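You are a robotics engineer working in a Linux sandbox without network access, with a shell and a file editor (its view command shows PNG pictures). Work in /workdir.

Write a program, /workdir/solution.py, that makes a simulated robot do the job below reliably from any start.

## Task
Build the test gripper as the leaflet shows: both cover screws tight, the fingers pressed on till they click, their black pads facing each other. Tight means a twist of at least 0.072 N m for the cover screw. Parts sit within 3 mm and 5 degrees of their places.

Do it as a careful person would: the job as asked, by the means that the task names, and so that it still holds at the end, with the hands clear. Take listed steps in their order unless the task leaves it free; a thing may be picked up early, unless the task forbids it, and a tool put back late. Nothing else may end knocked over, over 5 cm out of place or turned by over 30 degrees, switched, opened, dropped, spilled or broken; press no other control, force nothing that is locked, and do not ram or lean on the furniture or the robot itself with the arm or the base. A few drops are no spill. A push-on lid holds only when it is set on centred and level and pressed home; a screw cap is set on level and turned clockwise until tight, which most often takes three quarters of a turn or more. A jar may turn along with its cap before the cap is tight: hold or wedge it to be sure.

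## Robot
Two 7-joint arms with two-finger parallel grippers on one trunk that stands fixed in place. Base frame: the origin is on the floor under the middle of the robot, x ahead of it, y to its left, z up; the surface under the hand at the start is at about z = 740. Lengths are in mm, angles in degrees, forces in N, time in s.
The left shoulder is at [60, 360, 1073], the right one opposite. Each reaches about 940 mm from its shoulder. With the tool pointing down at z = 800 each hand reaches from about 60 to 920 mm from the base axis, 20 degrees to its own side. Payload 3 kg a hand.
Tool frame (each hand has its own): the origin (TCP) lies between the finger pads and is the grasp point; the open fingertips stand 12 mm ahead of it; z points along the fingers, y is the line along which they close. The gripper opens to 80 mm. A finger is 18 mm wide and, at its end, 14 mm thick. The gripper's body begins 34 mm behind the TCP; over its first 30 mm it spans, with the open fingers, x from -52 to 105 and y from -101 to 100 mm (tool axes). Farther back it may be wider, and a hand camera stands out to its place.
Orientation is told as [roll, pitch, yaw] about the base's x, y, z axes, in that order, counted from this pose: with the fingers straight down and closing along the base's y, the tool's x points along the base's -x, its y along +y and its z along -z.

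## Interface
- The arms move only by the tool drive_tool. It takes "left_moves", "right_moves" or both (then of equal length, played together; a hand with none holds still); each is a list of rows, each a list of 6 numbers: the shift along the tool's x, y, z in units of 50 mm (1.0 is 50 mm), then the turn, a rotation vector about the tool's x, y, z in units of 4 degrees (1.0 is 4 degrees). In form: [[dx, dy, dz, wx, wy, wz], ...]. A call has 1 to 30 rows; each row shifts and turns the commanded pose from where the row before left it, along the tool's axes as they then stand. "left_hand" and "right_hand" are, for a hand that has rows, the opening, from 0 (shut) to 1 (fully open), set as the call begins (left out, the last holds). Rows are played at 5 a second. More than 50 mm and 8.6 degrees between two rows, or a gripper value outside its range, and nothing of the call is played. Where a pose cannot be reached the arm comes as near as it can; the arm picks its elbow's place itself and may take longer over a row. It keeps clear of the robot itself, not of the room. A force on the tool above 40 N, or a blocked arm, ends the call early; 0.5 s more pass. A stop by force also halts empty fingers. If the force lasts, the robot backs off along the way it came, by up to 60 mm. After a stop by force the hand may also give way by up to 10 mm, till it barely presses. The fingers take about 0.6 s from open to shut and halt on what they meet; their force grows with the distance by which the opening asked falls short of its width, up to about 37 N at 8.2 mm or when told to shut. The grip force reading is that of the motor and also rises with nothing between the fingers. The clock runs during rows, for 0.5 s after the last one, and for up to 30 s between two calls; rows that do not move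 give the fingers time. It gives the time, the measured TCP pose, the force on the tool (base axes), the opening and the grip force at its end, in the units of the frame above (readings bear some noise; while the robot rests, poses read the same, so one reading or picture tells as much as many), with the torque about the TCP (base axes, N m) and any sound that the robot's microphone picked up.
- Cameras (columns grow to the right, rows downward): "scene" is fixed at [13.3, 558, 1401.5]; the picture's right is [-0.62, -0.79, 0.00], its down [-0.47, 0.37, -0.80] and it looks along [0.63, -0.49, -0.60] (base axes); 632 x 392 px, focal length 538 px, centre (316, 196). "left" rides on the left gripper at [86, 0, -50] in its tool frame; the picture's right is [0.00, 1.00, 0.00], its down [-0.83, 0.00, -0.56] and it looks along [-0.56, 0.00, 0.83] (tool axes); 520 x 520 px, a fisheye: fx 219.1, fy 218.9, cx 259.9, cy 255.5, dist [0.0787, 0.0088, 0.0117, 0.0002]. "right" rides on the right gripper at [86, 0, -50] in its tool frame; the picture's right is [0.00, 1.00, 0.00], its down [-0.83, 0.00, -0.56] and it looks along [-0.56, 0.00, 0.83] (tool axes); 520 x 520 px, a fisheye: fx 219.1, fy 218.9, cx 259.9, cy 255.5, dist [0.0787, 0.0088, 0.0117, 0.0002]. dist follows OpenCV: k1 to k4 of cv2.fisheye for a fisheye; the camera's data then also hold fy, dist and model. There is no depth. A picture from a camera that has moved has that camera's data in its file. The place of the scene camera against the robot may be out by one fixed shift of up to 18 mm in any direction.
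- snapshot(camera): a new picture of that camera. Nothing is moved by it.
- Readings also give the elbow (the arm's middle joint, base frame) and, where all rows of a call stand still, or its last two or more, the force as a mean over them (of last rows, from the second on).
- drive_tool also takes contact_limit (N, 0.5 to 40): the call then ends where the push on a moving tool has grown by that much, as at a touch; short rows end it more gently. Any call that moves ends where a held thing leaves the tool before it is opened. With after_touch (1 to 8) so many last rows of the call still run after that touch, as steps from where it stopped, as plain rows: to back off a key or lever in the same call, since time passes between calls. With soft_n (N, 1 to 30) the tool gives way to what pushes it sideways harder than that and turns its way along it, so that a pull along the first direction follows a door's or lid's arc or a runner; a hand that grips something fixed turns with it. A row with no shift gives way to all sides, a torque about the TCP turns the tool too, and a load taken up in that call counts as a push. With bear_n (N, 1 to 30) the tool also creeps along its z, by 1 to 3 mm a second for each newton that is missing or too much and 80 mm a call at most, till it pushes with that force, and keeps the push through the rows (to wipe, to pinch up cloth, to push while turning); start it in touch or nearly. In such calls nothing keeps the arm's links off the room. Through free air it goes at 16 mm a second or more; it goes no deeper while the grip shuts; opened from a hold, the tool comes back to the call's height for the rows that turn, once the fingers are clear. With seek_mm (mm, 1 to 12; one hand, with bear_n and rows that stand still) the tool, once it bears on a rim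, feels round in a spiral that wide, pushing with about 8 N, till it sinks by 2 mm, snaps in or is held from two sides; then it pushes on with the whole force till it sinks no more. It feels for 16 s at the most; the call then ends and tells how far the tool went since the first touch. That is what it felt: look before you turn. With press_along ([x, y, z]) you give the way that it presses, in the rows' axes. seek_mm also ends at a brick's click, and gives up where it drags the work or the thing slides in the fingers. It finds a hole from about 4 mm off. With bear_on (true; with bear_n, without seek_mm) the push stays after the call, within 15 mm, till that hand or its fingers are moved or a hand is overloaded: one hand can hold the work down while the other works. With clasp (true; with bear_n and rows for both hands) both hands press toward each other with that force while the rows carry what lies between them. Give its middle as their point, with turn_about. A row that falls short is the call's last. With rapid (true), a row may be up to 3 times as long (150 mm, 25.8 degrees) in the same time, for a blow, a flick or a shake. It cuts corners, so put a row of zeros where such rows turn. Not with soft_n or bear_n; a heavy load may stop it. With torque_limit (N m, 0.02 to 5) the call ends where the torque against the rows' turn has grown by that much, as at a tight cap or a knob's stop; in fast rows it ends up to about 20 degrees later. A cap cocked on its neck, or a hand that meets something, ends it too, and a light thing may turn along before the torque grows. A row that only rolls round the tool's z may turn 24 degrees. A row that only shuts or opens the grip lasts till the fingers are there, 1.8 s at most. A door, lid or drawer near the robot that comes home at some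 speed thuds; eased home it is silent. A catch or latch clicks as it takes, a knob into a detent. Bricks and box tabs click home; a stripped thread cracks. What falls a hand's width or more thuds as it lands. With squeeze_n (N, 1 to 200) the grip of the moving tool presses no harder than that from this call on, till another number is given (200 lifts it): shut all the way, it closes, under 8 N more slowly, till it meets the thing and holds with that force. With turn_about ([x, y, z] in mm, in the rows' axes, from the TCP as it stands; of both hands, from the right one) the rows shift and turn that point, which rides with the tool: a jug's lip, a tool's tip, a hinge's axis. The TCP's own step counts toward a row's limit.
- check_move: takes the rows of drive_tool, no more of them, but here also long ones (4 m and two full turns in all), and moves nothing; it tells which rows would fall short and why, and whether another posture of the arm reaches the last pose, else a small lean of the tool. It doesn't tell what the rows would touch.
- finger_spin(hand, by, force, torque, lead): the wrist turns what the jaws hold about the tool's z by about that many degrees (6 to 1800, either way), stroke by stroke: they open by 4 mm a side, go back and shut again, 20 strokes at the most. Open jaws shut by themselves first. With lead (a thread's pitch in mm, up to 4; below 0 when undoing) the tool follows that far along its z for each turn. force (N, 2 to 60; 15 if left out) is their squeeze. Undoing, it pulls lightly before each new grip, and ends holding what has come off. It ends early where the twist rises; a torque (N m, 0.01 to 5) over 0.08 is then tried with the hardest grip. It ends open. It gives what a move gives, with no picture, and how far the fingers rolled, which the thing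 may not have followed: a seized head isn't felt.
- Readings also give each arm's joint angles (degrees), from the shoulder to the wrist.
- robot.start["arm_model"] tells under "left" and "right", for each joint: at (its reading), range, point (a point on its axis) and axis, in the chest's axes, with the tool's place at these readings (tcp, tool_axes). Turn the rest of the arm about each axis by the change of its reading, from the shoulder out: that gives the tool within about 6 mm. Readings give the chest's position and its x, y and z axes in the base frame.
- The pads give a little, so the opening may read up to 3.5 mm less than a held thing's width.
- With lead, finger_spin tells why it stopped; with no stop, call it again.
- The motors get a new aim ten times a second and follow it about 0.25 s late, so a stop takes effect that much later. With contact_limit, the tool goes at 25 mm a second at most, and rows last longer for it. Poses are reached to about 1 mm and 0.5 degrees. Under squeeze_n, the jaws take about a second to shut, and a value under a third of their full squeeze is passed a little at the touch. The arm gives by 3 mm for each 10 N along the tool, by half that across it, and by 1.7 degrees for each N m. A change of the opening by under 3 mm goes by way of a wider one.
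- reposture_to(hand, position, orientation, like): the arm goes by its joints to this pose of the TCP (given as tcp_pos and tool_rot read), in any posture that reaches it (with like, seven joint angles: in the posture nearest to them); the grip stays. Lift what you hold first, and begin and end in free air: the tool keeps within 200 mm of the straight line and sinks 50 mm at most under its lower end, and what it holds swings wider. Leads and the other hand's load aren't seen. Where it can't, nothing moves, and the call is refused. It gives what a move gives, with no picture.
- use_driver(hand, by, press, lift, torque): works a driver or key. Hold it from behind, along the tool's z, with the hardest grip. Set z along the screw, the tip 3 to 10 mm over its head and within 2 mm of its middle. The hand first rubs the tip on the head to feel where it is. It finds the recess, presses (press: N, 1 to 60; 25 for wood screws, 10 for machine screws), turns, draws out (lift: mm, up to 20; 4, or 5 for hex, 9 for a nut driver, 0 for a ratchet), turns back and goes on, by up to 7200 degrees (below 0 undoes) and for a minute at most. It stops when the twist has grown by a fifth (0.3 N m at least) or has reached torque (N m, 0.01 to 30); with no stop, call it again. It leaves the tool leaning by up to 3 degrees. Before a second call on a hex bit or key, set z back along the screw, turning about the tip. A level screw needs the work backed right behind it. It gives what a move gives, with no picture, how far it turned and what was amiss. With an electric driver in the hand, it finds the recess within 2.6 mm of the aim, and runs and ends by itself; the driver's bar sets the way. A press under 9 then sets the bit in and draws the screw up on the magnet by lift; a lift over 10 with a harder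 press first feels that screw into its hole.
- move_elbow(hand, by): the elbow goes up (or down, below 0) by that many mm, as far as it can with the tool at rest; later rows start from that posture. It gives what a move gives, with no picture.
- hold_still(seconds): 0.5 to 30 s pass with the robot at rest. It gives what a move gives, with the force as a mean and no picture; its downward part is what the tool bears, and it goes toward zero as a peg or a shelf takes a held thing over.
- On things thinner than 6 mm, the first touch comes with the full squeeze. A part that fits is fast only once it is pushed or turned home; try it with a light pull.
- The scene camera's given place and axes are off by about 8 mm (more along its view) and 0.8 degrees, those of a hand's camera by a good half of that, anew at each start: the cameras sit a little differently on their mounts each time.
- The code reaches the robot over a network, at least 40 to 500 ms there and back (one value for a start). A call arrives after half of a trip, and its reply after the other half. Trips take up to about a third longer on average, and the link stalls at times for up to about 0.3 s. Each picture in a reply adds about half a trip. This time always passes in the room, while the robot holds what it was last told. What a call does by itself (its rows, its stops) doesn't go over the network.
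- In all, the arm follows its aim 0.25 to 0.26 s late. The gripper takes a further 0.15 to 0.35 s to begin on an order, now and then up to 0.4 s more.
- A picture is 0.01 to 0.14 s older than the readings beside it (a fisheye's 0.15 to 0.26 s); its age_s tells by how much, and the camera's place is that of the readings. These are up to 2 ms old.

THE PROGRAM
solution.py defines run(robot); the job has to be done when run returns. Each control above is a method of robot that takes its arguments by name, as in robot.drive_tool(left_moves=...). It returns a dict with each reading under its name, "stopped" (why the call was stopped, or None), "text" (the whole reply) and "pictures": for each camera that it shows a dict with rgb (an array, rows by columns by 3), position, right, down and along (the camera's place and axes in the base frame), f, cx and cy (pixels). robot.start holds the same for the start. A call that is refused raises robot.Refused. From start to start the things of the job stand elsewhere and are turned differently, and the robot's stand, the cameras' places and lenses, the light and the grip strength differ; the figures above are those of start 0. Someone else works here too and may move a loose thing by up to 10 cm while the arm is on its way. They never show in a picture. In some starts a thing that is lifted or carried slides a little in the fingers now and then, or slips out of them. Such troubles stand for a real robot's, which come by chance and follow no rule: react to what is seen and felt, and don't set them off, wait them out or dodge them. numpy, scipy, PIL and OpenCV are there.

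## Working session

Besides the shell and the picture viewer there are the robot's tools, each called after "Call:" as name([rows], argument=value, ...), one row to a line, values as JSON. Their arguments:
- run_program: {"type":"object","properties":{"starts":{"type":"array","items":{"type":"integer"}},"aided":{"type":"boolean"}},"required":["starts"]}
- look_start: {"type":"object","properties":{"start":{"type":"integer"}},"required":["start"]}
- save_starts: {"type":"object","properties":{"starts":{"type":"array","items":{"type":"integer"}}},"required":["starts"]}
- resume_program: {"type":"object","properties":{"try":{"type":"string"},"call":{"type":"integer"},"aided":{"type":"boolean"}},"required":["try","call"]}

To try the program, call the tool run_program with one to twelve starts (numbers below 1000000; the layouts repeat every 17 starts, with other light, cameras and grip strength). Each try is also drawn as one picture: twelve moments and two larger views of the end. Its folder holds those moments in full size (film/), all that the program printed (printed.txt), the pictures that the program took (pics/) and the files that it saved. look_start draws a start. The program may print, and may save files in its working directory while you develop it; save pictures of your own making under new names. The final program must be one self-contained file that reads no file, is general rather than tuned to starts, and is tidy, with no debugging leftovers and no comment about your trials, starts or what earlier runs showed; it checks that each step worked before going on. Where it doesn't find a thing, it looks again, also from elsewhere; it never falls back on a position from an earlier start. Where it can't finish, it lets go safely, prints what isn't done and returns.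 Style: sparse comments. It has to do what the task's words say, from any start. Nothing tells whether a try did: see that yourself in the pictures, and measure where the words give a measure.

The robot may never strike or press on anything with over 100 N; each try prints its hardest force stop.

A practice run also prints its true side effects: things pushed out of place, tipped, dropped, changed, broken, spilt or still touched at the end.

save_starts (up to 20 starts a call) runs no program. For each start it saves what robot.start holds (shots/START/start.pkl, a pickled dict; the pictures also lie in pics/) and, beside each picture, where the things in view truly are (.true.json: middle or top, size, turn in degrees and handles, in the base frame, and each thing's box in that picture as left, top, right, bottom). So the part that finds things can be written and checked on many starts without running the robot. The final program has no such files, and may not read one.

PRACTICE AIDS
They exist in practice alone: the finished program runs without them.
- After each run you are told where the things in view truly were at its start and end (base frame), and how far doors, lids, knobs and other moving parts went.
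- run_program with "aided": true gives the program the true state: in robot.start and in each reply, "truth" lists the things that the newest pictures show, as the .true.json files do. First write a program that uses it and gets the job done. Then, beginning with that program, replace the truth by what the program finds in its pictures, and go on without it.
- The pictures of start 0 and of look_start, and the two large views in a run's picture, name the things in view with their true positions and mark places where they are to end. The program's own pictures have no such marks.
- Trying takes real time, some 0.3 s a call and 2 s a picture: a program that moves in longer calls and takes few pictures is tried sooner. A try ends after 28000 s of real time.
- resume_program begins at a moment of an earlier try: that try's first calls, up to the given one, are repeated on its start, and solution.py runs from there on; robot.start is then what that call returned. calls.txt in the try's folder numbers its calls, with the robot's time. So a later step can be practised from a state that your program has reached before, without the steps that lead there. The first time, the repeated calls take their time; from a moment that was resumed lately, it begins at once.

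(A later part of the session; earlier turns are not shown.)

```bash
cd /workdir/dev; cat t_find.py; cat t_plan.py; cat /tmp/a.py; cat /tmp/b.py; cat replay.py; cat build.py
```

```text
from tools import *
def compare(p,truth):
    c=carry(p.T,p.shape.middle)+(p.T[:3,2]*2.7 if p.kind=='body' else 0); k='driver' if p.kind=='screwdriver' else p.kind
    t=min((t for t in truth if KIND[t['name']]==k),key=lambda t:np.linalg.norm(c-t['centre']))
    sp=KINDS[p.kind].spins; dy=(heading(p.T[:3,0])-t['yaw']+180/sp)%(360/sp)-180/sp if sp<9 else 0
    if k=='driver': dy=(heading(-p.T[:3,2])-t['yaw']+180)%360-180
    tilt=angle(p.T[:3,2],Z); return c-t['centre'],dy,tilt,t['tilt']
if __name__=='__main__':
  for i in map(int,sys.argv[1:]):
    d=data(i); t0=time.time(); b=Bench(d['start']); vs=d['survey']; b.tune(vs); t1=time.time(); b.discover(vs)
    bt=[t for t in d['truth'] if 'board' in t['name']][0]
    print('== %d'%i,'board',(b.board.T[:3,3]-bt['centre']-[0,0,1]).round(1),'n',len(b.parts),'t %.1f %.1f'%(t1-t0,time.time()-t1))
    for p in b.parts:
        e,dy,tilt,tt=compare(p,d['truth'])
        if np.linalg.norm(e)>3.5 or (abs(dy)>6 and tt<45) or (abs(tilt-tt)>6 and p.kind!='screwdriver'): print('    ',p.kind,carry(p.T,p.shape.middle).round(),'err',e.round(1),'dyaw %.0f tilt %.0f true %s'%(dy,tilt,tt))
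    keep(f'/tmp/bench{i}',(b,[v.camera.error for v in d['start']],[v.camera.grey for v in d['start']]))
from tools import *
from mock import Mock
def show(tag,part,plan,t0):
    if plan is None: print('   ',tag,part.middle.round(),'NO PLAN %.1fs'%(time.time()-t0)); return
    s,e=part.T@plan.grip.T,plan.goal@plan.grip.T
    if plan.price>7 or time.time()-t0>3 or V: print('   ',tag,part.middle.round(),plan.arm.name,'price %.1f grip %.0f w%.0f open %.0f lean %.0f>%.0f tilt %.0f'%(plan.price,plan.grip.price,plan.grip.width,plan.opening,leaning(s[2,2]),leaning(e[2,2]),angle(plan.goal[:3,2],Z)),'%.1fs'%(time.time()-t0))
V=os.environ.get('V')
for i in map(int,sys.argv[1:]):
    d,b=tuned(i); B=Builder.__new__(Builder); Rig.__init__(B,Mock(i)); B.bench=b; arms=list(B.arms.values())
    b.parts=[p for p in b.parts if p.kind!='screw']
    for t in d['truth']:
        if t['name']=='cover screw':
            th=from_truth(t)
            if t['tilt']>45: th.T=pose(t['centre'],turn(Z,t['yaw'])@turn(Y,t['tilt']))@pose(-th.shape.middle)
            b.parts.append(th)
    def bring(part,goals):
        t0=time.time(); plan=choose(b,arms,part,goals,85); show('bring '+part.kind,part,plan,t0)
        if plan:
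            part.T=plan.goal
            if part.kind!='screw' and min(angle(part.T[:3,2],Z),angle(part.T[:3,2],-Z))<25: part.T=standing(part.shape,part.middle*(1,1,0)+b.level*Z,turn(Z,heading(part.T[:3,0])))
        return part
    B.bring=bring
    body=b.loose('body')[0]
    goals=B.workplaces(body)
    print('==',i,end=' '); bring(body,goals); b.built.append(body); print('body',ps(body.T),'room %.0f'%b.off_parts(pose(),[body],b.parts[1:],200))
    for name in ['pinion','rack','rack','cover','screw','screw','screwdriver','finger','finger']:
        for k in range(3):
            part=min(b.loose(name),key=lambda p:np.linalg.norm(p.middle-body.middle)); t0=time.time()
            if name=='screwdriver':
                plan=choose(b,[B.arms['right']],part,[(0,pose((520,-150,845),turn(Z,-90)))],95,[DRIVER_GRIPS['right']])
                if not plan or plan.price>24: show(name,part,plan,t0)
                break
            goals=[(0.0,T) for place in B.open_places(name) for T in twins(name,body.T@place)]
            plan=choose(b,arms,part,goals,STEEPEST.get(name,32)); show(name,part,plan,t0)
            if plan:
                part.T=plan.goal; b.built.append(part); break
            B.rearrange(part)
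        else: b.parts.remove(part)
from replay import *
def P(p): return p and '%s price %.1f grip %.0f w%.0f open %.0f tool %s'%(p.arm.name,p.price,p.grip.price,p.grip.width,p.opening,'')
for run,step,a,z,spot in (('035_start81',10,530,541,(740,82,750)),('035_start73',9,578,586,(560,9,765))):
    B,views=rebuild(run,step,a,z); b=B.bench; b.lost={'finger'}
    if '73' in run: B.track(views,FAINT)
    gone=min(b.loose('finger'),key=lambda p:np.linalg.norm(p.middle-B.body.middle)); b.parts.remove(gone)
    t=b.leads(views,'finger',True,[np.array(spot,float)])[0]; b.parts.append(t); print(run,ps(t.T),t.middle, 'leaflet gap',b.off_leaflet(pose(),[t]))
    t0=time.time()
    goals=[(0.0,T) for place in B.open_places('finger') for T in twins('finger',B.body.T@place)]
    print(' direct',P(choose(b,B.arms.values(),t,goals,32)),' turn_up',P(B.turn_up(t)))
    B.bring=lambda part,goals:(print(' bring',P(p:=choose(b,B.arms.values(),part,goals,85)),p and ps(part.T@p.grip.T)),p)[1]
    B.make_room=lambda p:print(' make room')
    B.rearrange(t); print(time.time()-t0)
from replay import *
for run,step,a,z,spot,real in (('035_start75',8,253,262,(496,-220),''),('035_start75',8,263,281,None,''),('035_start73',8,301,310,(597,72),(528,-17,785)),('035_start73',8,311,329,None,'')):
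    B,views=rebuild(run,step,a,z); b=B.bench; name='screwdriver'
    b.lost={name}; b.parts.remove(b.loose(name)[0])
    loc=b.locate
    def L(*a):
        t=time.time(); r=loc(*a); print('     loc',a[2].round(),a[3],'%.2f'%r[0],r[1] and ps(r[1].T),r[1] and carry(r[1].T,(0,0,113)).round(),'%.1fs'%(time.time()-t)); return r
    b.locate=L
    print(run,len(views),'real',real)
    for t in b.leads(views,name,True,[b.above(np.r_[spot,0.])] if spot else [b.above(s) for s in carry(B.body.T,NOOKS)]): print('  lead',t.middle.round())
from tools import *
def snaps(run):
    calls=[int(l.split()[0]) for l in open(run+'/calls.txt') if 'snapshot' in l]
    fs=sorted((f for f in glob.glob(run+'/pics/*.png') if not os.path.basename(f).startswith('000')),key=lambda f:int(os.path.basename(f).split('_')[0]))
    return list(zip(calls,fs))
def rebuild(run,step,a,z):
    run='/workdir/runs/'+run; b,k=restore(run+'/step%02d.pkl'%step); views=[]
    for c,f in snaps(run):
        if a<=c<=z:
            j=json.load(open(f[:-3]+'json')); j['rgb']=cv2.imread(f)[:,:,::-1].copy(); name=f[:-4].split('_')[-1]; cam=b.cameras[name]
            R=Rotation.from_matrix(np.stack([j[k] for k in('right','down','along')],1)).as_matrix()
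            tools={h:pose((520,580*(1 if h=='left' else -1),1040),DOWN) for h in HANDS}; tools[name]=pose(j['position'],R)@inverse(cam.mount)
            views.append(View(j,cam,tools,dict(left=80,right=80)))
    return b,views
import glob
open('/workdir/solution.py','w').write(''.join(open(f).read() for f in sorted(glob.glob('/workdir/src/*.py'))))
```

```bash
cd /workdir; cat src/a_geom.py src/b_shapes.py src/c_vision.py
```

```text
"""Builds the test gripper: pinion, two racks, cover, two screws, two fingers."""
import copy
import functools
import itertools
from collections import namedtuple

import cv2
import numpy as np
from scipy import ndimage
from scipy.spatial import ConvexHull
from scipy.spatial.transform import Rotation

X, Y, Z = np.eye(3)
DOWN = np.diag([-1.0, 1.0, -1.0])
HANDS = ('left', 'right')


class Trouble(Exception):
    """A step did not work out."""


class Missing(Trouble):
    """A part is nowhere to be seen."""


class Mislaid(Trouble):
    """The work has been moved."""


# A fit that degenerates ends in a ValueError; it is worth another try as well.
FAULTS = (Trouble, ValueError)


# ---------------------------------------------------------------- geometry

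def unit(v):
    return v / (np.linalg.norm(v, axis=-1, keepdims=True) + 1e-12)


def turn(axis, degrees):
    return Rotation.from_rotvec(np.radians(degrees) * np.asarray(axis, float)).as_matrix()


def pose(p=(0, 0, 0), R=None):
    T = np.eye(4)
    T[:3, 3] = p
    if R is not None:
        T[:3, :3] = R
    return T


def inverse(T):
    return pose(-T[:3, :3].T @ T[:3, 3], T[:3, :3].T)


def carry(T, P):
    return np.asarray(P, float) @ T[:3, :3].T + T[:3, 3]


def shifted(T, d):
    return pose(T[:3, 3] + d, T[:3, :3])


def nudged(T, d):
    return T @ pose(d[:3], Rotation.from_rotvec(d[3:]).as_matrix())


def rotvec(R):
    return Rotation.from_matrix(R).as_rotvec()


def angle(a, b):
    return np.degrees(np.arctan2(np.linalg.norm(np.cross(a, b)), np.dot(a, b)))


def heading(v):
    return np.degrees(np.arctan2(v[1], v[0]))


def apart(A, B):
    """Distance and angle between two poses."""
    return (np.linalg.norm(A[:3, 3] - B[:3, 3]),
            np.degrees(np.linalg.norm(rotvec(A[:3, :3].T @ B[:3, :3]))))


def swing(a, b):
    """The shortest rotation that takes direction a to direction b."""
    axis = np.cross(a, b)
    if np.linalg.norm(axis) < 1e-9:
        axis = np.cross(a, X if abs(a[0]) < 0.9 else Y)
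    return turn(unit(axis), angle(a, b))


def thinned(items, most):
    return items[np.linspace(0, len(items) - 1, min(most, len(items))).astype(int)]


def grid(half_x, half_y, step):
    xs, ys = (np.arange(-(half // step), half // step + 1) * step for half in (half_x, half_y))
    return np.stack(np.meshgrid(xs, ys, [0.0], indexing='ij'), -1)[:, :, 0]


def box(x0, x1, y0, y1, z0, z1):
    return np.array(list(itertools.product((x0, x1), (y0, y1), (z0, z1))), float)


def ring(radius, z, x=0.0, y=0.0, n=24):
    a = np.arange(n) * 2 * np.pi / n
    return np.stack([x + radius * np.cos(a), y + radius * np.sin(a), np.full(n, float(z))], 1)


def lathe(profile, x=0.0, y=0.0, n=24):
    return np.vstack([ring(r, z, x, y, n) for r, z in profile])


class Shape:
    """A union of convex solids, with points sampled along the edges that a camera can see."""

    def __init__(self, solids, marks=(), step=2.0):
        hulls = [ConvexHull(s) for s in solids]
        self.corners = np.vstack(solids)
        planes = [h.equations[np.unique(h.equations.round(4) + 0.0, axis=0, return_index=True)[1]] for h in hulls]
        self.planes = np.vstack(planes)
        self.firsts = np.cumsum([0] + [len(p) for p in planes[:-1]])
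        self.middle = (self.corners.min(0) + self.corners.max(0)) / 2
        self.radius = np.linalg.norm(self.corners - self.middle, axis=1).max()
        rows = []
        for h in hulls:
            for i, others in enumerate(h.neighbors):
                for k, j in enumerate(others):
                    na, nb = h.equations[i, :3], h.equations[j, :3]
                    if j > i and na @ nb < 0.9999:
                        a, b = h.points[np.delete(h.simplices[i], k)]
                        rows += [(p, unit(b - a), na, nb) for p in self.along(a, b, step)]
        rows = np.array(rows)
        rows = rows[self.is_edge(rows)]
        drawn = [(p, unit(b - a), n, n) for loop, n in marks
                 for a, b in zip(loop, np.roll(loop, 1, 0)) for p in self.along(a, b, step)]
        rounded = np.einsum('ij,ij->i', rows[:, 2], rows[:, 3]) > 0.84
        self.rounded = np.r_[rounded, np.zeros(len(drawn), bool)]
        self.points, self.tangents, self.na, self.nb = np.array(list(rows) + drawn).transpose(1, 0, 2)
        self.skin = self.spread(hulls, 3.0 if self.radius < 150 else 10.0)

    @staticmethod
    def along(a, b, step):
        n = max(1, int(np.linalg.norm(b - a) / step))
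        return a + (b - a) * (np.arange(n)[:, None] + 0.5) / n

    def is_edge(self, rows):
        a = np.radians(np.arange(36) * 10 + 3)[:, None, None]
        around = np.cos(a) * rows[:, 2] + np.sin(a) * np.cross(rows[:, 1], rows[:, 2])
        filled = (self.distance(rows[:, 0] + 0.1 * around) < 0).sum(0)
        return (filled != 18) & (filled < 33)

    def spread(self, hulls, step):
        out = [self.corners]
        for h in hulls:
            for a, b, c in h.points[h.simplices]:
                n = int(max(np.linalg.norm(b - a), np.linalg.norm(c - a), np.linalg.norm(c - b)) / step) + 1
                u, v = np.tril_indices(n + 1)
                out.append(a + np.outer(u / n, b - a) + np.outer(v / n, c - b))
        P = np.vstack(out)
        P = P[np.unique(np.floor(P / step), axis=0, return_index=True)[1]]
        return P[self.distance(P) > -0.3]

    def distance(self, P):
        """How far points lie outside (a lower bound); below zero inside."""
        d = P @ self.planes[:, :3].T + self.planes[:, 3]
        return np.maximum.reduceat(d, self.firsts, axis=-1).min(-1)

    def crossing(self, P, eye, grow):
        """The share of the way from each point to the eye after which the shape is left behind."""
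        near = np.linalg.norm(np.cross(unit(P - eye), self.middle - eye), axis=1) < self.radius + 2 * abs(grow)
        d0 = P[near] @ self.planes[:, :3].T + self.planes[:, 3] - grow
        slope = self.planes[:, :3] @ eye + self.planes[:, 3] - grow - d0
        slope[np.abs(slope) < 1e-9] = 1e-9
        t = -d0 / slope
        enter = np.maximum.reduceat(np.where(slope < 0, t, 0), self.firsts, axis=1)
        leave = np.minimum.reduceat(np.where(slope > 0, t, 1), self.firsts, axis=1)
        share = np.zeros(len(P))
        share[near] = np.where(np.maximum(enter, 0) < np.minimum(leave, 1), np.minimum(leave, 1), 0).max(1)
        return share

    def hides(self, P, eye, grow=-0.05):
        return self.crossing(P, eye, grow) > 0

    def seen_from(self, eye):
        sight = eye - self.points
        fa, fb = np.einsum('ij,ij->i', sight, self.na) > 0, np.einsum('ij,ij->i', sight, self.nb) > 0
        lengthwise = np.abs(np.einsum('ij,ij->i', unit(sight), self.tangents)) > 0.95
        found = np.flatnonzero(np.where(self.rounded, fa != fb, fa | fb) & ~lengthwise)
        return found[~self.hides(self.points[found], eye)]


# ---------------------------------------------------------------- the kit, in mm

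def rectangle(x0, x1, y0, y1, z):
    return np.array([(x0, y0, z), (x1, y0, z), (x1, y1, z), (x0, y1, z)], float)


SCREW_X, POST_X, POCKET, BODY_HEIGHT = 57.0, 35.0, 12.0, 46.0

# Body: the origin is the middle of its top face, x its long way.
BODY = Shape(
    [box(-66, 66, -27, 27, -36, -POCKET), box(-66, -46, -27, 27, -POCKET, 0), box(46, 66, -27, 27, -POCKET, 0),
     box(-46, 46, 21.6, 27, -POCKET, 0), box(-46, 46, -27, -21.6, -POCKET, 0),
     box(-49.5, 49.5, -41.5, 41.5, -BODY_HEIGHT, -37), box(-30, 30, -20, 20, -37, -36)],
    [(ring(2.5, 0, s * SCREW_X, 0, 10), Z) for s in (-1, 1)], step=3.0)

# The body's air ports are on one side or the other; they only count for keeping clear.
PORTS = Shape([box(x - 5, x + 5, s * 27, s * 39, -29, -19) for x in (-47, 47) for s in (-1, 1)], step=5.0)
BODY.skin = np.vstack([BODY.skin, PORTS.skin])

# Cover: the origin is the middle of its underside.
COVER = Shape(
    [box(-66, 66, s * 8, s * 27, 0, 6) for s in (-1, 1)] + [box(s * 43.5, s * 66, -8, 8, 0, 6) for s in (-1, 1)]
    + [box(-18.5, 18.5, -8, 8, 0, 6)],
    [(ring(r, 6, s * SCREW_X, s * y, 10), Z) for s in (-1, 1) for r, y in ((2.75, 0), (2.2, 18))], step=3.0)

# Rack: the origin is under its post, x runs along its toothed arm.
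RACK = Shape(
    [box(-9, 9, -21, 21, 0, 11), box(9, 48, 10, 21, 0, 11),
     np.vstack([box(-5, 5, -7, 7, 11, 32), rectangle(-4, 4, -6, 6, 34)])], step=1.5)

# Finger: the origin is under its socket, x points the way its pad faces.
FINGER = Shape(
    [box(-9.5, 9.5, -11.2, 11.2, 0, 24),
     np.vstack([rectangle(-9.5, 9.5, -9.5, 9.5, 24), rectangle(1.6, 9.5, -9.5, 9.5, 66)]),
     box(9.5, 12, -8.5, 8.5, 40, 64)], step=1.5)

PINION = Shape([lathe([(10.6, 0), (10.6, 11)], n=20)], [(ring(3.15, 11, n=40), Z), (ring(3.15, 0, n=40), -Z)], step=2.0)

# Screw: the origin is its tip.
SCREW = Shape([lathe([(2.3, 0), (2.3, 14)], n=16), lathe([(4.5, 14), (4.5, 16.5), (3.5, 18)], n=16)],
              [(ring(2.1, 18, n=12), Z)], step=1.0)

# Screwdriver: the origin is its tip, z runs up its handle.
DRIVER = Shape(
    [lathe([(0.5, 0), (2.85, 4), (2.85, 101)], n=12), lathe([(8, 101), (12.2, 104), (13.3, 110), (12.5, 125.7)], n=16),
     lathe([(12.3, 125.7), (15.4, 142), (16.2, 160), (16.5, 193), (15, 199.5), (10.5, 203), (5, 204)], n=16)],
    [(np.array([a, b]), unit((a + b) * (1, 1, 0))) for loop in (ring(2.95, 13.5, n=6), ring(16.6, 187.7, n=16))
     for a, b in zip(loop, np.roll(loop, 1, 0))], step=4.0)

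# tint: the share of it that shows its colour. rests: the sides on which it can lie, the usual one first.
# spins: how often it repeats about its z. mark: the point of it that stands out in its colour.
# reach: how far from there that may seem to be. sure: how well close pictures must bear it out.
Kind = namedtuple('Kind', 'shape count colour tint rests spins mark reach sure')
KINDS = {
    'body': Kind(BODY, 1, 'dark', 0.4, [-Z], 2, (0, 0, -15), 48, 0.45),
    'cover': Kind(COVER, 1, 'red', 0.7, [-Z], 2, (0, 0, 3), 32, 0.45),
    'screwdriver': Kind(DRIVER, 1, 'yellow', 0.4, [(-1, 0, -0.05)], 1, (0, 0, 113), 16, 0.28),
    'finger': Kind(FINGER, 2, 'orange', 0.5, [-Z, -X, Y, -Y, (1, 0, -0.06), (-1, 0, 0.26)], 1, (0, 0, 16), 21, 0.42),
    'pinion': Kind(PINION, 1, 'yellow', 0.85, [-Z, -X], 24, (0, 0, 6), 10, 0.36),
    'rack': Kind(RACK, 2, 'steel', 0.4, [-Z, -X, (0, 0.84, 0.55), Y, -Y, (0.46, 0, 0.89)], 1, (12, 4, 8), 30, 0.42),
    'screw': Kind(SCREW, 2, 'steel', 0.4, [-Z, (-1, 0, -0.15), Z], 24, (0, 0, 11), 9, 0.25),
}
TURNED, SLIDING = ('screwdriver', 'pinion', 'screw'), ('rack', 'finger')

# Each part's places in the body's frame; a screw's is where it drops in, before it is turned.
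HALVES = [pose(R=turn(Z, yaw)) for yaw in (0, 180)]
PLACES = {'pinion': [pose((0, 0, -POCKET))], 'rack': [half @ pose((-POST_X, 0, -POCKET)) for half in HALVES],
          'cover': [pose()], 'screw': [half @ pose((SCREW_X, 0, -3)) for half in HALVES],
          'finger': [half @ pose((-POST_X, 0, 7)) for half in HALVES]}

# Board: the origin is the middle of its top. It bears a strip and the cover's two supports.
BOARD_THICK = 10.0
FITTINGS = [box(155, 239, 7, 32, 0, 8), box(162, 170, 60, 130, 0, 8), box(230, 238, 60, 130, 0, 8)]
BOARD_BOXES = [box(-309.3, 309.3, -159.3, 159.3, -BOARD_THICK, 0)] + FITTINGS
LABEL = Shape([box(-296, -184, -151, -135, -1, 0)], step=50.0)
BOARD, FITTED = Shape(BOARD_BOXES, [(rectangle(-296, -184, -151, -135, 0), Z)], step=8.0), Shape(FITTINGS, step=8.0)

# Leaflet: the origin is the middle of its foot, it leans back along y.
LEAFLET = Shape([np.vstack([rectangle(-210, 210, 0, 0.6, 0), rectangle(-210, 210, 139.4, 140, 262)])], step=10.0)
LEAFLET_STAND = Shape([np.vstack([rectangle(-210, 210, 0, 200, -20), LEAFLET.corners])], step=100.0)

# The robot's own hand, in its tool frame. A jaw's origin is on its pad.
JAW = Shape([box(-8.7, 8.7, 0.3, 14.7, -6.3, 11), box(-10.5, 10.5, 12, 25.5, -34, -22),
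             np.vstack([rectangle(-9, 9, 8, 15, -6), rectangle(-10.5, 10.5, 15, 25.5, -22)])], step=20.0)
BROW = Shape([box(-21, 21, -101, 101, -60, -34)], step=40.0)
PALM = Shape([np.vstack([rectangle(-21, 21, -101, 101, -34), box(-32, 32, -104, 104, -110, -60)]),
              box(-53, -30, -50, 50, -82, -44), box(66, 106, -15, 15, -70, -31), box(30, 70, -6, 6, -90, -50),
              lathe([(50, -100), (62, -150), (62, -290)], n=10)], step=20.0)

# The lines of the open jaws that the hand's own camera sees clearly.
JAW_LINES = [((7.8, 41, 9.7), (7.8, 48.5, 9.7)), ((-8.5, 41, -6.3), (-8.5, 48.5, -6.3)),
             ((8.8, 49.45, -5), (8.8, 49.45, 8.5)), ((8.45, 54.6, -4), (8.45, 54.6, 8.5)),
             ((8, 48.75, -6), (-7, 48.75, -6)), ((8.85, 56.35, -8.1), (10.05, 63.85, -20.1)),
             ((10.35, 65.3, -24), (10.35, 65.3, -32))]
OPEN_JAWS = Shape([box(-1, 1, -1, 1, -200, -199)],
                  [(np.array(ends) * (1, s, 1), X) for ends in JAW_LINES for s in (-1, 1)], step=2.0)


# ---------------------------------------------------------------- pictures

HUES = {'red': 10, 'orange': 53, 'yellow': 76}
SPANS = (6, 5, 4, 3, 2)


class Camera:
    """A camera's nominal mount, and how far it really sits from that."""

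    def __init__(self, name, mount):
        self.name, self.mount = name, mount
        self.error, self.grey = np.zeros(6), np.full(3, 130.0)


class View:
    def __init__(self, picture, camera, tools, gaps):
        self.camera, self.tools, self.gaps = camera, tools, gaps
        self.rgb = picture['rgb']
        self.told = tools.get(camera.name, np.eye(4)) @ camera.mount
        self.focal = np.array([picture['f'], picture.get('fy', picture['f'])])
        self.centre = np.array([picture['cx'], picture['cy']])
        self.fisheye = picture['dist'] if picture.get('model') == 'fisheye' else None
        self.hands = [p for name in HANDS for p in hand_parts(name, gaps[name], BROW if name == camera.name else PALM)]
        self.slopes, self.maps = None, {}

    @property
    def pose(self):
        return nudged(self.told, self.camera.error)

    def bend(self, t):
        k, s = self.fisheye, t * t
        return t * (1 + s * (k[0] + s * (k[1] + s * (k[2] + s * k[3]))))

    def pixels(self, C):
        """Pixels of points given in the camera's own axes."""
        if self.fisheye is None:
            return C[..., :2] / np.maximum(C[..., 2:], 1e-3) * self.focal + self.centre
        r = np.linalg.norm(C[..., :2], axis=-1, keepdims=True) + 1e-9
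        return self.bend(np.minimum(np.arctan2(r, C[..., 2:]), 1.6)) * C[..., :2] / r * self.focal + self.centre

    def project(self, P):
        return self.pixels(carry(inverse(self.pose), P))

    def rays(self, uv):
        """Directions through pixels, in the camera's own axes."""
        xy = (np.asarray(uv, float) - self.centre) / self.focal
        r = np.linalg.norm(xy, axis=-1, keepdims=True) + 1e-12
        if self.fisheye is None:
            t = np.arctan(r)
        else:
            table = np.linspace(0, 1.6, 1601)
            t = np.interp(r, self.bend(table), table)
        return np.concatenate([np.sin(t) * xy / r, np.cos(t)], -1)

    def inside(self, uv, margin=3):
        h, w = self.rgb.shape[:2]
        ok = (uv > margin).all(-1) & (uv < np.array([w, h]) - 1 - margin).all(-1)
        if self.fisheye is not None:
            ok &= np.linalg.norm(uv - self.centre, axis=-1) < 255 - margin
        return ok

    def gradients(self):
        if self.slopes is None:
            image = cv2.GaussianBlur(self.rgb.astype(np.float32), (0, 0), 0.6)
            light = cv2.GaussianBlur(image.mean(2), (0, 0), 4)[..., None]
            self.slopes = [cv2.Scharr(image, -1, i, 1 - i) / 32 * np.sqrt(140 / (light + 20)) for i in (1, 0)]
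        return self.slopes

    def sharpness(self, uv, normals):
        """Strength of an edge across the normals, less that along them."""
        gx, gy = (sample(g, uv) for g in self.gradients())
        nx, ny = normals[..., :1], normals[..., 1:]
        return np.linalg.norm(gx * nx + gy * ny, axis=-1), np.linalg.norm(gy * nx - gx * ny, axis=-1)

    def tensor(self):
        gx, gy = self.gradients()
        return (gx * gx).sum(2), (gx * gy).sum(2), (gy * gy).sum(2)

    def corners(self):
        if 'corners' not in self.maps:
            xx, xy, yy = (cv2.GaussianBlur(t, (0, 0), 2.0) for t in self.tensor())
            least = np.maximum((xx + yy) / 2 - np.hypot((xx - yy) / 2, xy) - 0.05 * (xx + yy), 0)
            self.maps['corners'] = least / (least + 8)
        return self.maps['corners']

    def likeness(self, uv, colour):
        """How much the pixels look like the colour, judged against the grey of the board."""
        shade = np.log((sample(self.rgb, uv) + 6.0) / self.camera.grey)
        a, b = shade[..., 0] - shade[..., 1], shade[..., 1] - shade[..., 2]
        if colour in HUES:
            off = np.abs(np.degrees(np.arctan2(b, a)) - HUES[colour])
            return np.clip(np.hypot(a, b) * 4 - 1, 0, 1) * np.clip((15 - off) / 6, 0, 1)
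        plain = np.clip((0.3 - np.hypot(a, b)) * 7, 0, 1)
        return plain * np.clip(-0.8 - 2.5 * shade.mean(-1), 0, 1) if colour == 'dark' else plain

    def evidence(self, span):
        """For each pixel and each of eight directions, how clear an edge lies within span pixels."""
        if span not in self.maps:
            xx, xy, yy = self.tensor()
            power, way = xx + yy, 0.5 * np.arctan2(2 * xy, xx - yy)
            clarity = power / (power + 25) * power / (cv2.dilate(power, np.ones((3, 3))) + 1e-6)
            clarity *= self.inside(np.indices(power.shape)[::-1].transpose(1, 2, 0), 4)
            disc = cv2.getStructuringElement(cv2.MORPH_ELLIPSE, (2 * span - 1,) * 2)
            layers = np.stack([cv2.dilate(clarity * np.cos(way - k * np.pi / 8) ** 8, disc) for k in range(8)], -1)
            layers = cv2.GaussianBlur(layers, (0, 0), 0.3 + span / 2.5)
            self.maps[span] = (layers - 0.5 * layers.mean(-1, keepdims=True)).astype(np.float16)
        return self.maps[span]


def sample(image, uv):
    flat = np.asarray(uv, np.float32).reshape(-1, 2)
    n = len(flat)
    padded = np.zeros((n // 1024 + 1, 1024, 2), np.float32)
    padded.reshape(-1, 2)[:n] = flat
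    values = cv2.remap(image, padded, None, cv2.INTER_LINEAR)
    return values.reshape((-1,) + image.shape[2:])[:n].reshape(uv.shape[:-1] + image.shape[2:])


class Thing:
    def __init__(self, kind, shape, T, hand=None):
        self.kind, self.shape, self.T, self.hand = kind, shape, T, hand

    @property
    def middle(self):
        return carry(self.T, self.shape.middle)

    @property
    def pivot(self):
        """The point about which it is likeliest to have turned: its middle, or the pads while it is held."""
        return inverse(self.T)[:3, 3] if self.hand else self.shape.middle

    @property
    def fringe(self):
        return {'jaw': 0.8, 'palm': 0.8, 'board': -1.0}.get(self.kind, -0.3)

    def place(self, view):
        """Its pose in the base frame when the picture was taken; T is in the tool frame while a hand holds it."""
        return view.tools[self.hand] @ self.T if self.hand else self.T


def hand_parts(name, gap, palm=PALM):
    jaws = [Thing('jaw', JAW, pose((0, s * gap / 2, 0), turn(Z, 90 - 90 * s)), name) for s in (1, -1)]
    return jaws + [Thing('palm', palm, pose(), name)]


def outline(view, thing, others=()):
    """The thing's edge points that the view shows: their indices, pixels and normals in the picture."""
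    camera = view.pose
    T = inverse(camera) @ thing.place(view)
    shown = thing.shape.seen_from(inverse(T)[:3, 3])
    P = thing.shape.points[shown]
    uv = view.pixels(carry(T, P))
    keep = view.inside(uv)
    for other in [] if thing.shape is OPEN_JAWS else view.hands + list(others):
        if other is not thing and keep.any():
            back = inverse(other.place(view))
            keep &= ~other.shape.hides(carry(back @ thing.place(view), P), carry(back, camera[:3, 3]), other.fringe)
    shown, uv = shown[keep], uv[keep]
    way = unit(view.pixels(carry(T, P[keep] + 0.1 * thing.shape.tangents[shown])) - uv)
    return shown, uv, way[:, ::-1] * (1, -1)


def find_edges(view, uv, normals, span):
    """Offsets along the normals to the likeliest edges within span pixels, and how clear these are."""
    step = 0.5 if span < 8 else 1.0
    offsets = np.arange(-span - step, span + 1.5 * step, step)
    across, along = view.sharpness(uv[:, None] + offsets[:, None] * normals[:, None], normals[:, None])
    mid = across[:, 1:-1]
    peak = (mid > across[:, :-2]) & (mid >= across[:, 2:]) & (mid > 1.5 * along[:, 1:-1])
    merit = peak * mid / (mid + 12) * np.exp(-(offsets[1:-1] / span) ** 2)
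    k = merit.argmax(1)
    a, b, c = (across[np.arange(len(uv)), k + i] for i in range(3))
    found = merit.max(1) > 0
    shift = np.where(found, 0.5 * (a - c) / np.minimum(a - 2 * b + c, -1e-6), 0)
    return offsets[k + 1] + step * shift, found * b ** 2 / (b ** 2 + 25)


def constraints(view, thing, others, span):
    """Edge points of the model, and the planes through the camera in which the picture puts them."""
    shown, uv, normals = outline(view, thing, others)
    if len(shown) < 4:
        return None
    offsets, clarity = find_edges(view, uv, normals, span)
    at = uv + offsets[:, None] * normals
    planes = unit(np.cross(view.rays(at), view.rays(at + normals[:, ::-1] * (1, -1))))
    return thing.shape.points[shown], planes, clarity


def refine(views, things, spans, slack, others=(), cameras=()):
    """Fits the things' poses to the views, and the mounts of the given cameras with them.

    slack is how far a pose may plausibly move: three lengths and three angles, in its parent's axes.
    """
    pairs = list(itertools.product(views, range(len(things))))
    slack = np.broadcast_to(slack, (len(things), 6))
    for camera in cameras:
        if camera.name in HANDS:
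            pairs += [(v, len(things)) for v in views if v.camera is camera and v.gaps[camera.name] > 79]
            things = things + [Thing('jaws', OPEN_JAWS, np.eye(4), camera.name)]
            slack = np.vstack([slack, np.full(6, 1e-3)])
    firsts, pivots = [t.T for t in things], [t.pivot for t in things]
    stiffness = 1 / (slack * np.r_[1, 1, 1, [np.pi / 180] * 3]) ** 2
    n = 6 * (len(things) + len(cameras))
    for span in spans:
        seen = [(v, k, constraints(v, things[k], others, span)) for v, k in pairs]
        for _ in range(2):
            H, g = np.zeros((n, n)), np.zeros(n)
            for view, k, found in seen:
                if found is None:
                    continue
                thing, (P, planes, clarity) = things[k], found
                T = inverse(view.pose) @ thing.place(view)
                C = carry(T, P)
                scale = view.focal[0] / np.linalg.norm(C, axis=1, keepdims=True)
                residual = (C * planes * scale).sum(1)
                R = thing.T[:3, :3]
                across = planes @ T[:3, :3] @ R.T
                J = np.c_[across, np.cross((P - pivots[k]) @ R.T, across)]
                index = 6 * k + np.arange(6)
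                if view.camera in cameras:
                    J = np.c_[J, -planes, -np.cross(C, planes)]
                    index = np.r_[index, 6 * (len(things) + cameras.index(view.camera)) + np.arange(6)]
                J = J * scale
                weight = clarity / (1 + (residual / max(0.6, span / 3)) ** 2) ** 2 / max(1, span / 3) ** 2
                H[np.ix_(index, index)] += J.T @ (J * weight[:, None])
                g[index] += J.T @ (residual * weight)
            drift = [np.r_[carry(t.T, p) - carry(f, p), rotvec(t.T[:3, :3] @ f[:3, :3].T)]
                     for t, f, p in zip(things, firsts, pivots)] + [c.error for c in cameras]
            prior = np.concatenate(list(stiffness) + [1 / np.r_[3, 3, 7, [0.008] * 3] ** 2] * len(cameras))
            steps = -np.linalg.solve(H + np.diag(prior), g + prior * np.concatenate(drift)).reshape(-1, 6)
            for thing, pivot, d in zip(things, pivots, steps):
                R = Rotation.from_rotvec(d[3:]).as_matrix() @ thing.T[:3, :3]
                thing.T = pose(carry(thing.T, pivot) + d[:3] - R @ pivot, R)
            for camera, d in zip(cameras, steps[len(things):]):
                camera.error = camera.error + d


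def match(views, thing, others=()):
    """The share of the thing's visible edges that the views bear out."""
    hits = []
    for view in views:
        shown, uv, normals = outline(view, thing, others)
        if len(shown) >= 4:
            offsets, clarity = find_edges(view, uv, normals, 2)
            hits.append(clarity * np.exp(-(offsets / 1.3) ** 2))
    return float(np.concatenate(hits).mean()) if hits else 0.0


def hunt(views, shape, trials, span, most=60):
    """Tries each pose at each of its offsets; gives the best place of each pose with its score, best first."""
    found = []
    for T, offsets in trials:
        total, count = np.zeros(len(offsets)), 0
        for view in views:
            back = inverse(view.pose)
            shown = thinned(shape.seen_from(inverse(back @ T)[:3, 3]), most)
            P = shape.points[shown]
            C = carry(back @ T, P)
            way = view.pixels(carry(back @ T, P + 0.1 * shape.tangents[shown])) - view.pixels(C)
            layer = np.rint(np.arctan2(-way[:, 0], way[:, 1]) * 8 / np.pi).astype(int) % 8
            uv = np.rint(view.pixels((C + (offsets @ back[:3, :3].T)[:, None]).astype(np.float32))).astype(int)
            u, v = (np.clip(uv[..., i], 0, view.rgb.shape[1 - i] - 1) for i in (0, 1))
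            total += view.evidence(span)[v, u, layer].sum(1, dtype=float)
            count += len(shown)
        found.append((total.max() / max(count, 1), shifted(T, offsets[total.argmax()])))
    return sorted(found, key=lambda item: -item[0])


def follow(views, thing, slack, others, trials):
    """Fits the thing anew, from where it was and from the best of the trials; tells how well it fits."""
    others = [other for other in others if other is not thing]
    fits = []
    for T in [thing.T] + [T for _, T in hunt(views, thing.shape, trials, 2)[:3]]:
        seen = Thing(thing.kind, thing.shape, T)
        refine(views, [seen], SPANS, slack, others)
        fits.append((match(views, seen, others) - 0.04 * bool(fits), seen.T))
    rating, thing.T = max(fits, key=lambda fit: fit[0])
    return rating


def aim_by_jaws(view):
    """Finds roughly where a hand's camera sits from how it sees the open jaws."""
    tool, axes = view.tools[view.camera.name], view.told[:3, :3]
    offsets = (grid(9, 9, 1.5)[:, :, None] + np.arange(-16, 17, 2)[:, None] * Z).reshape(-1, 3)
    seen = hunt([view], OPEN_JAWS, [(tool, offsets @ axes.T)], 2, 120)[0][1]
    view.camera.error[:3] = (tool - seen)[:3, 3] @ axes
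```

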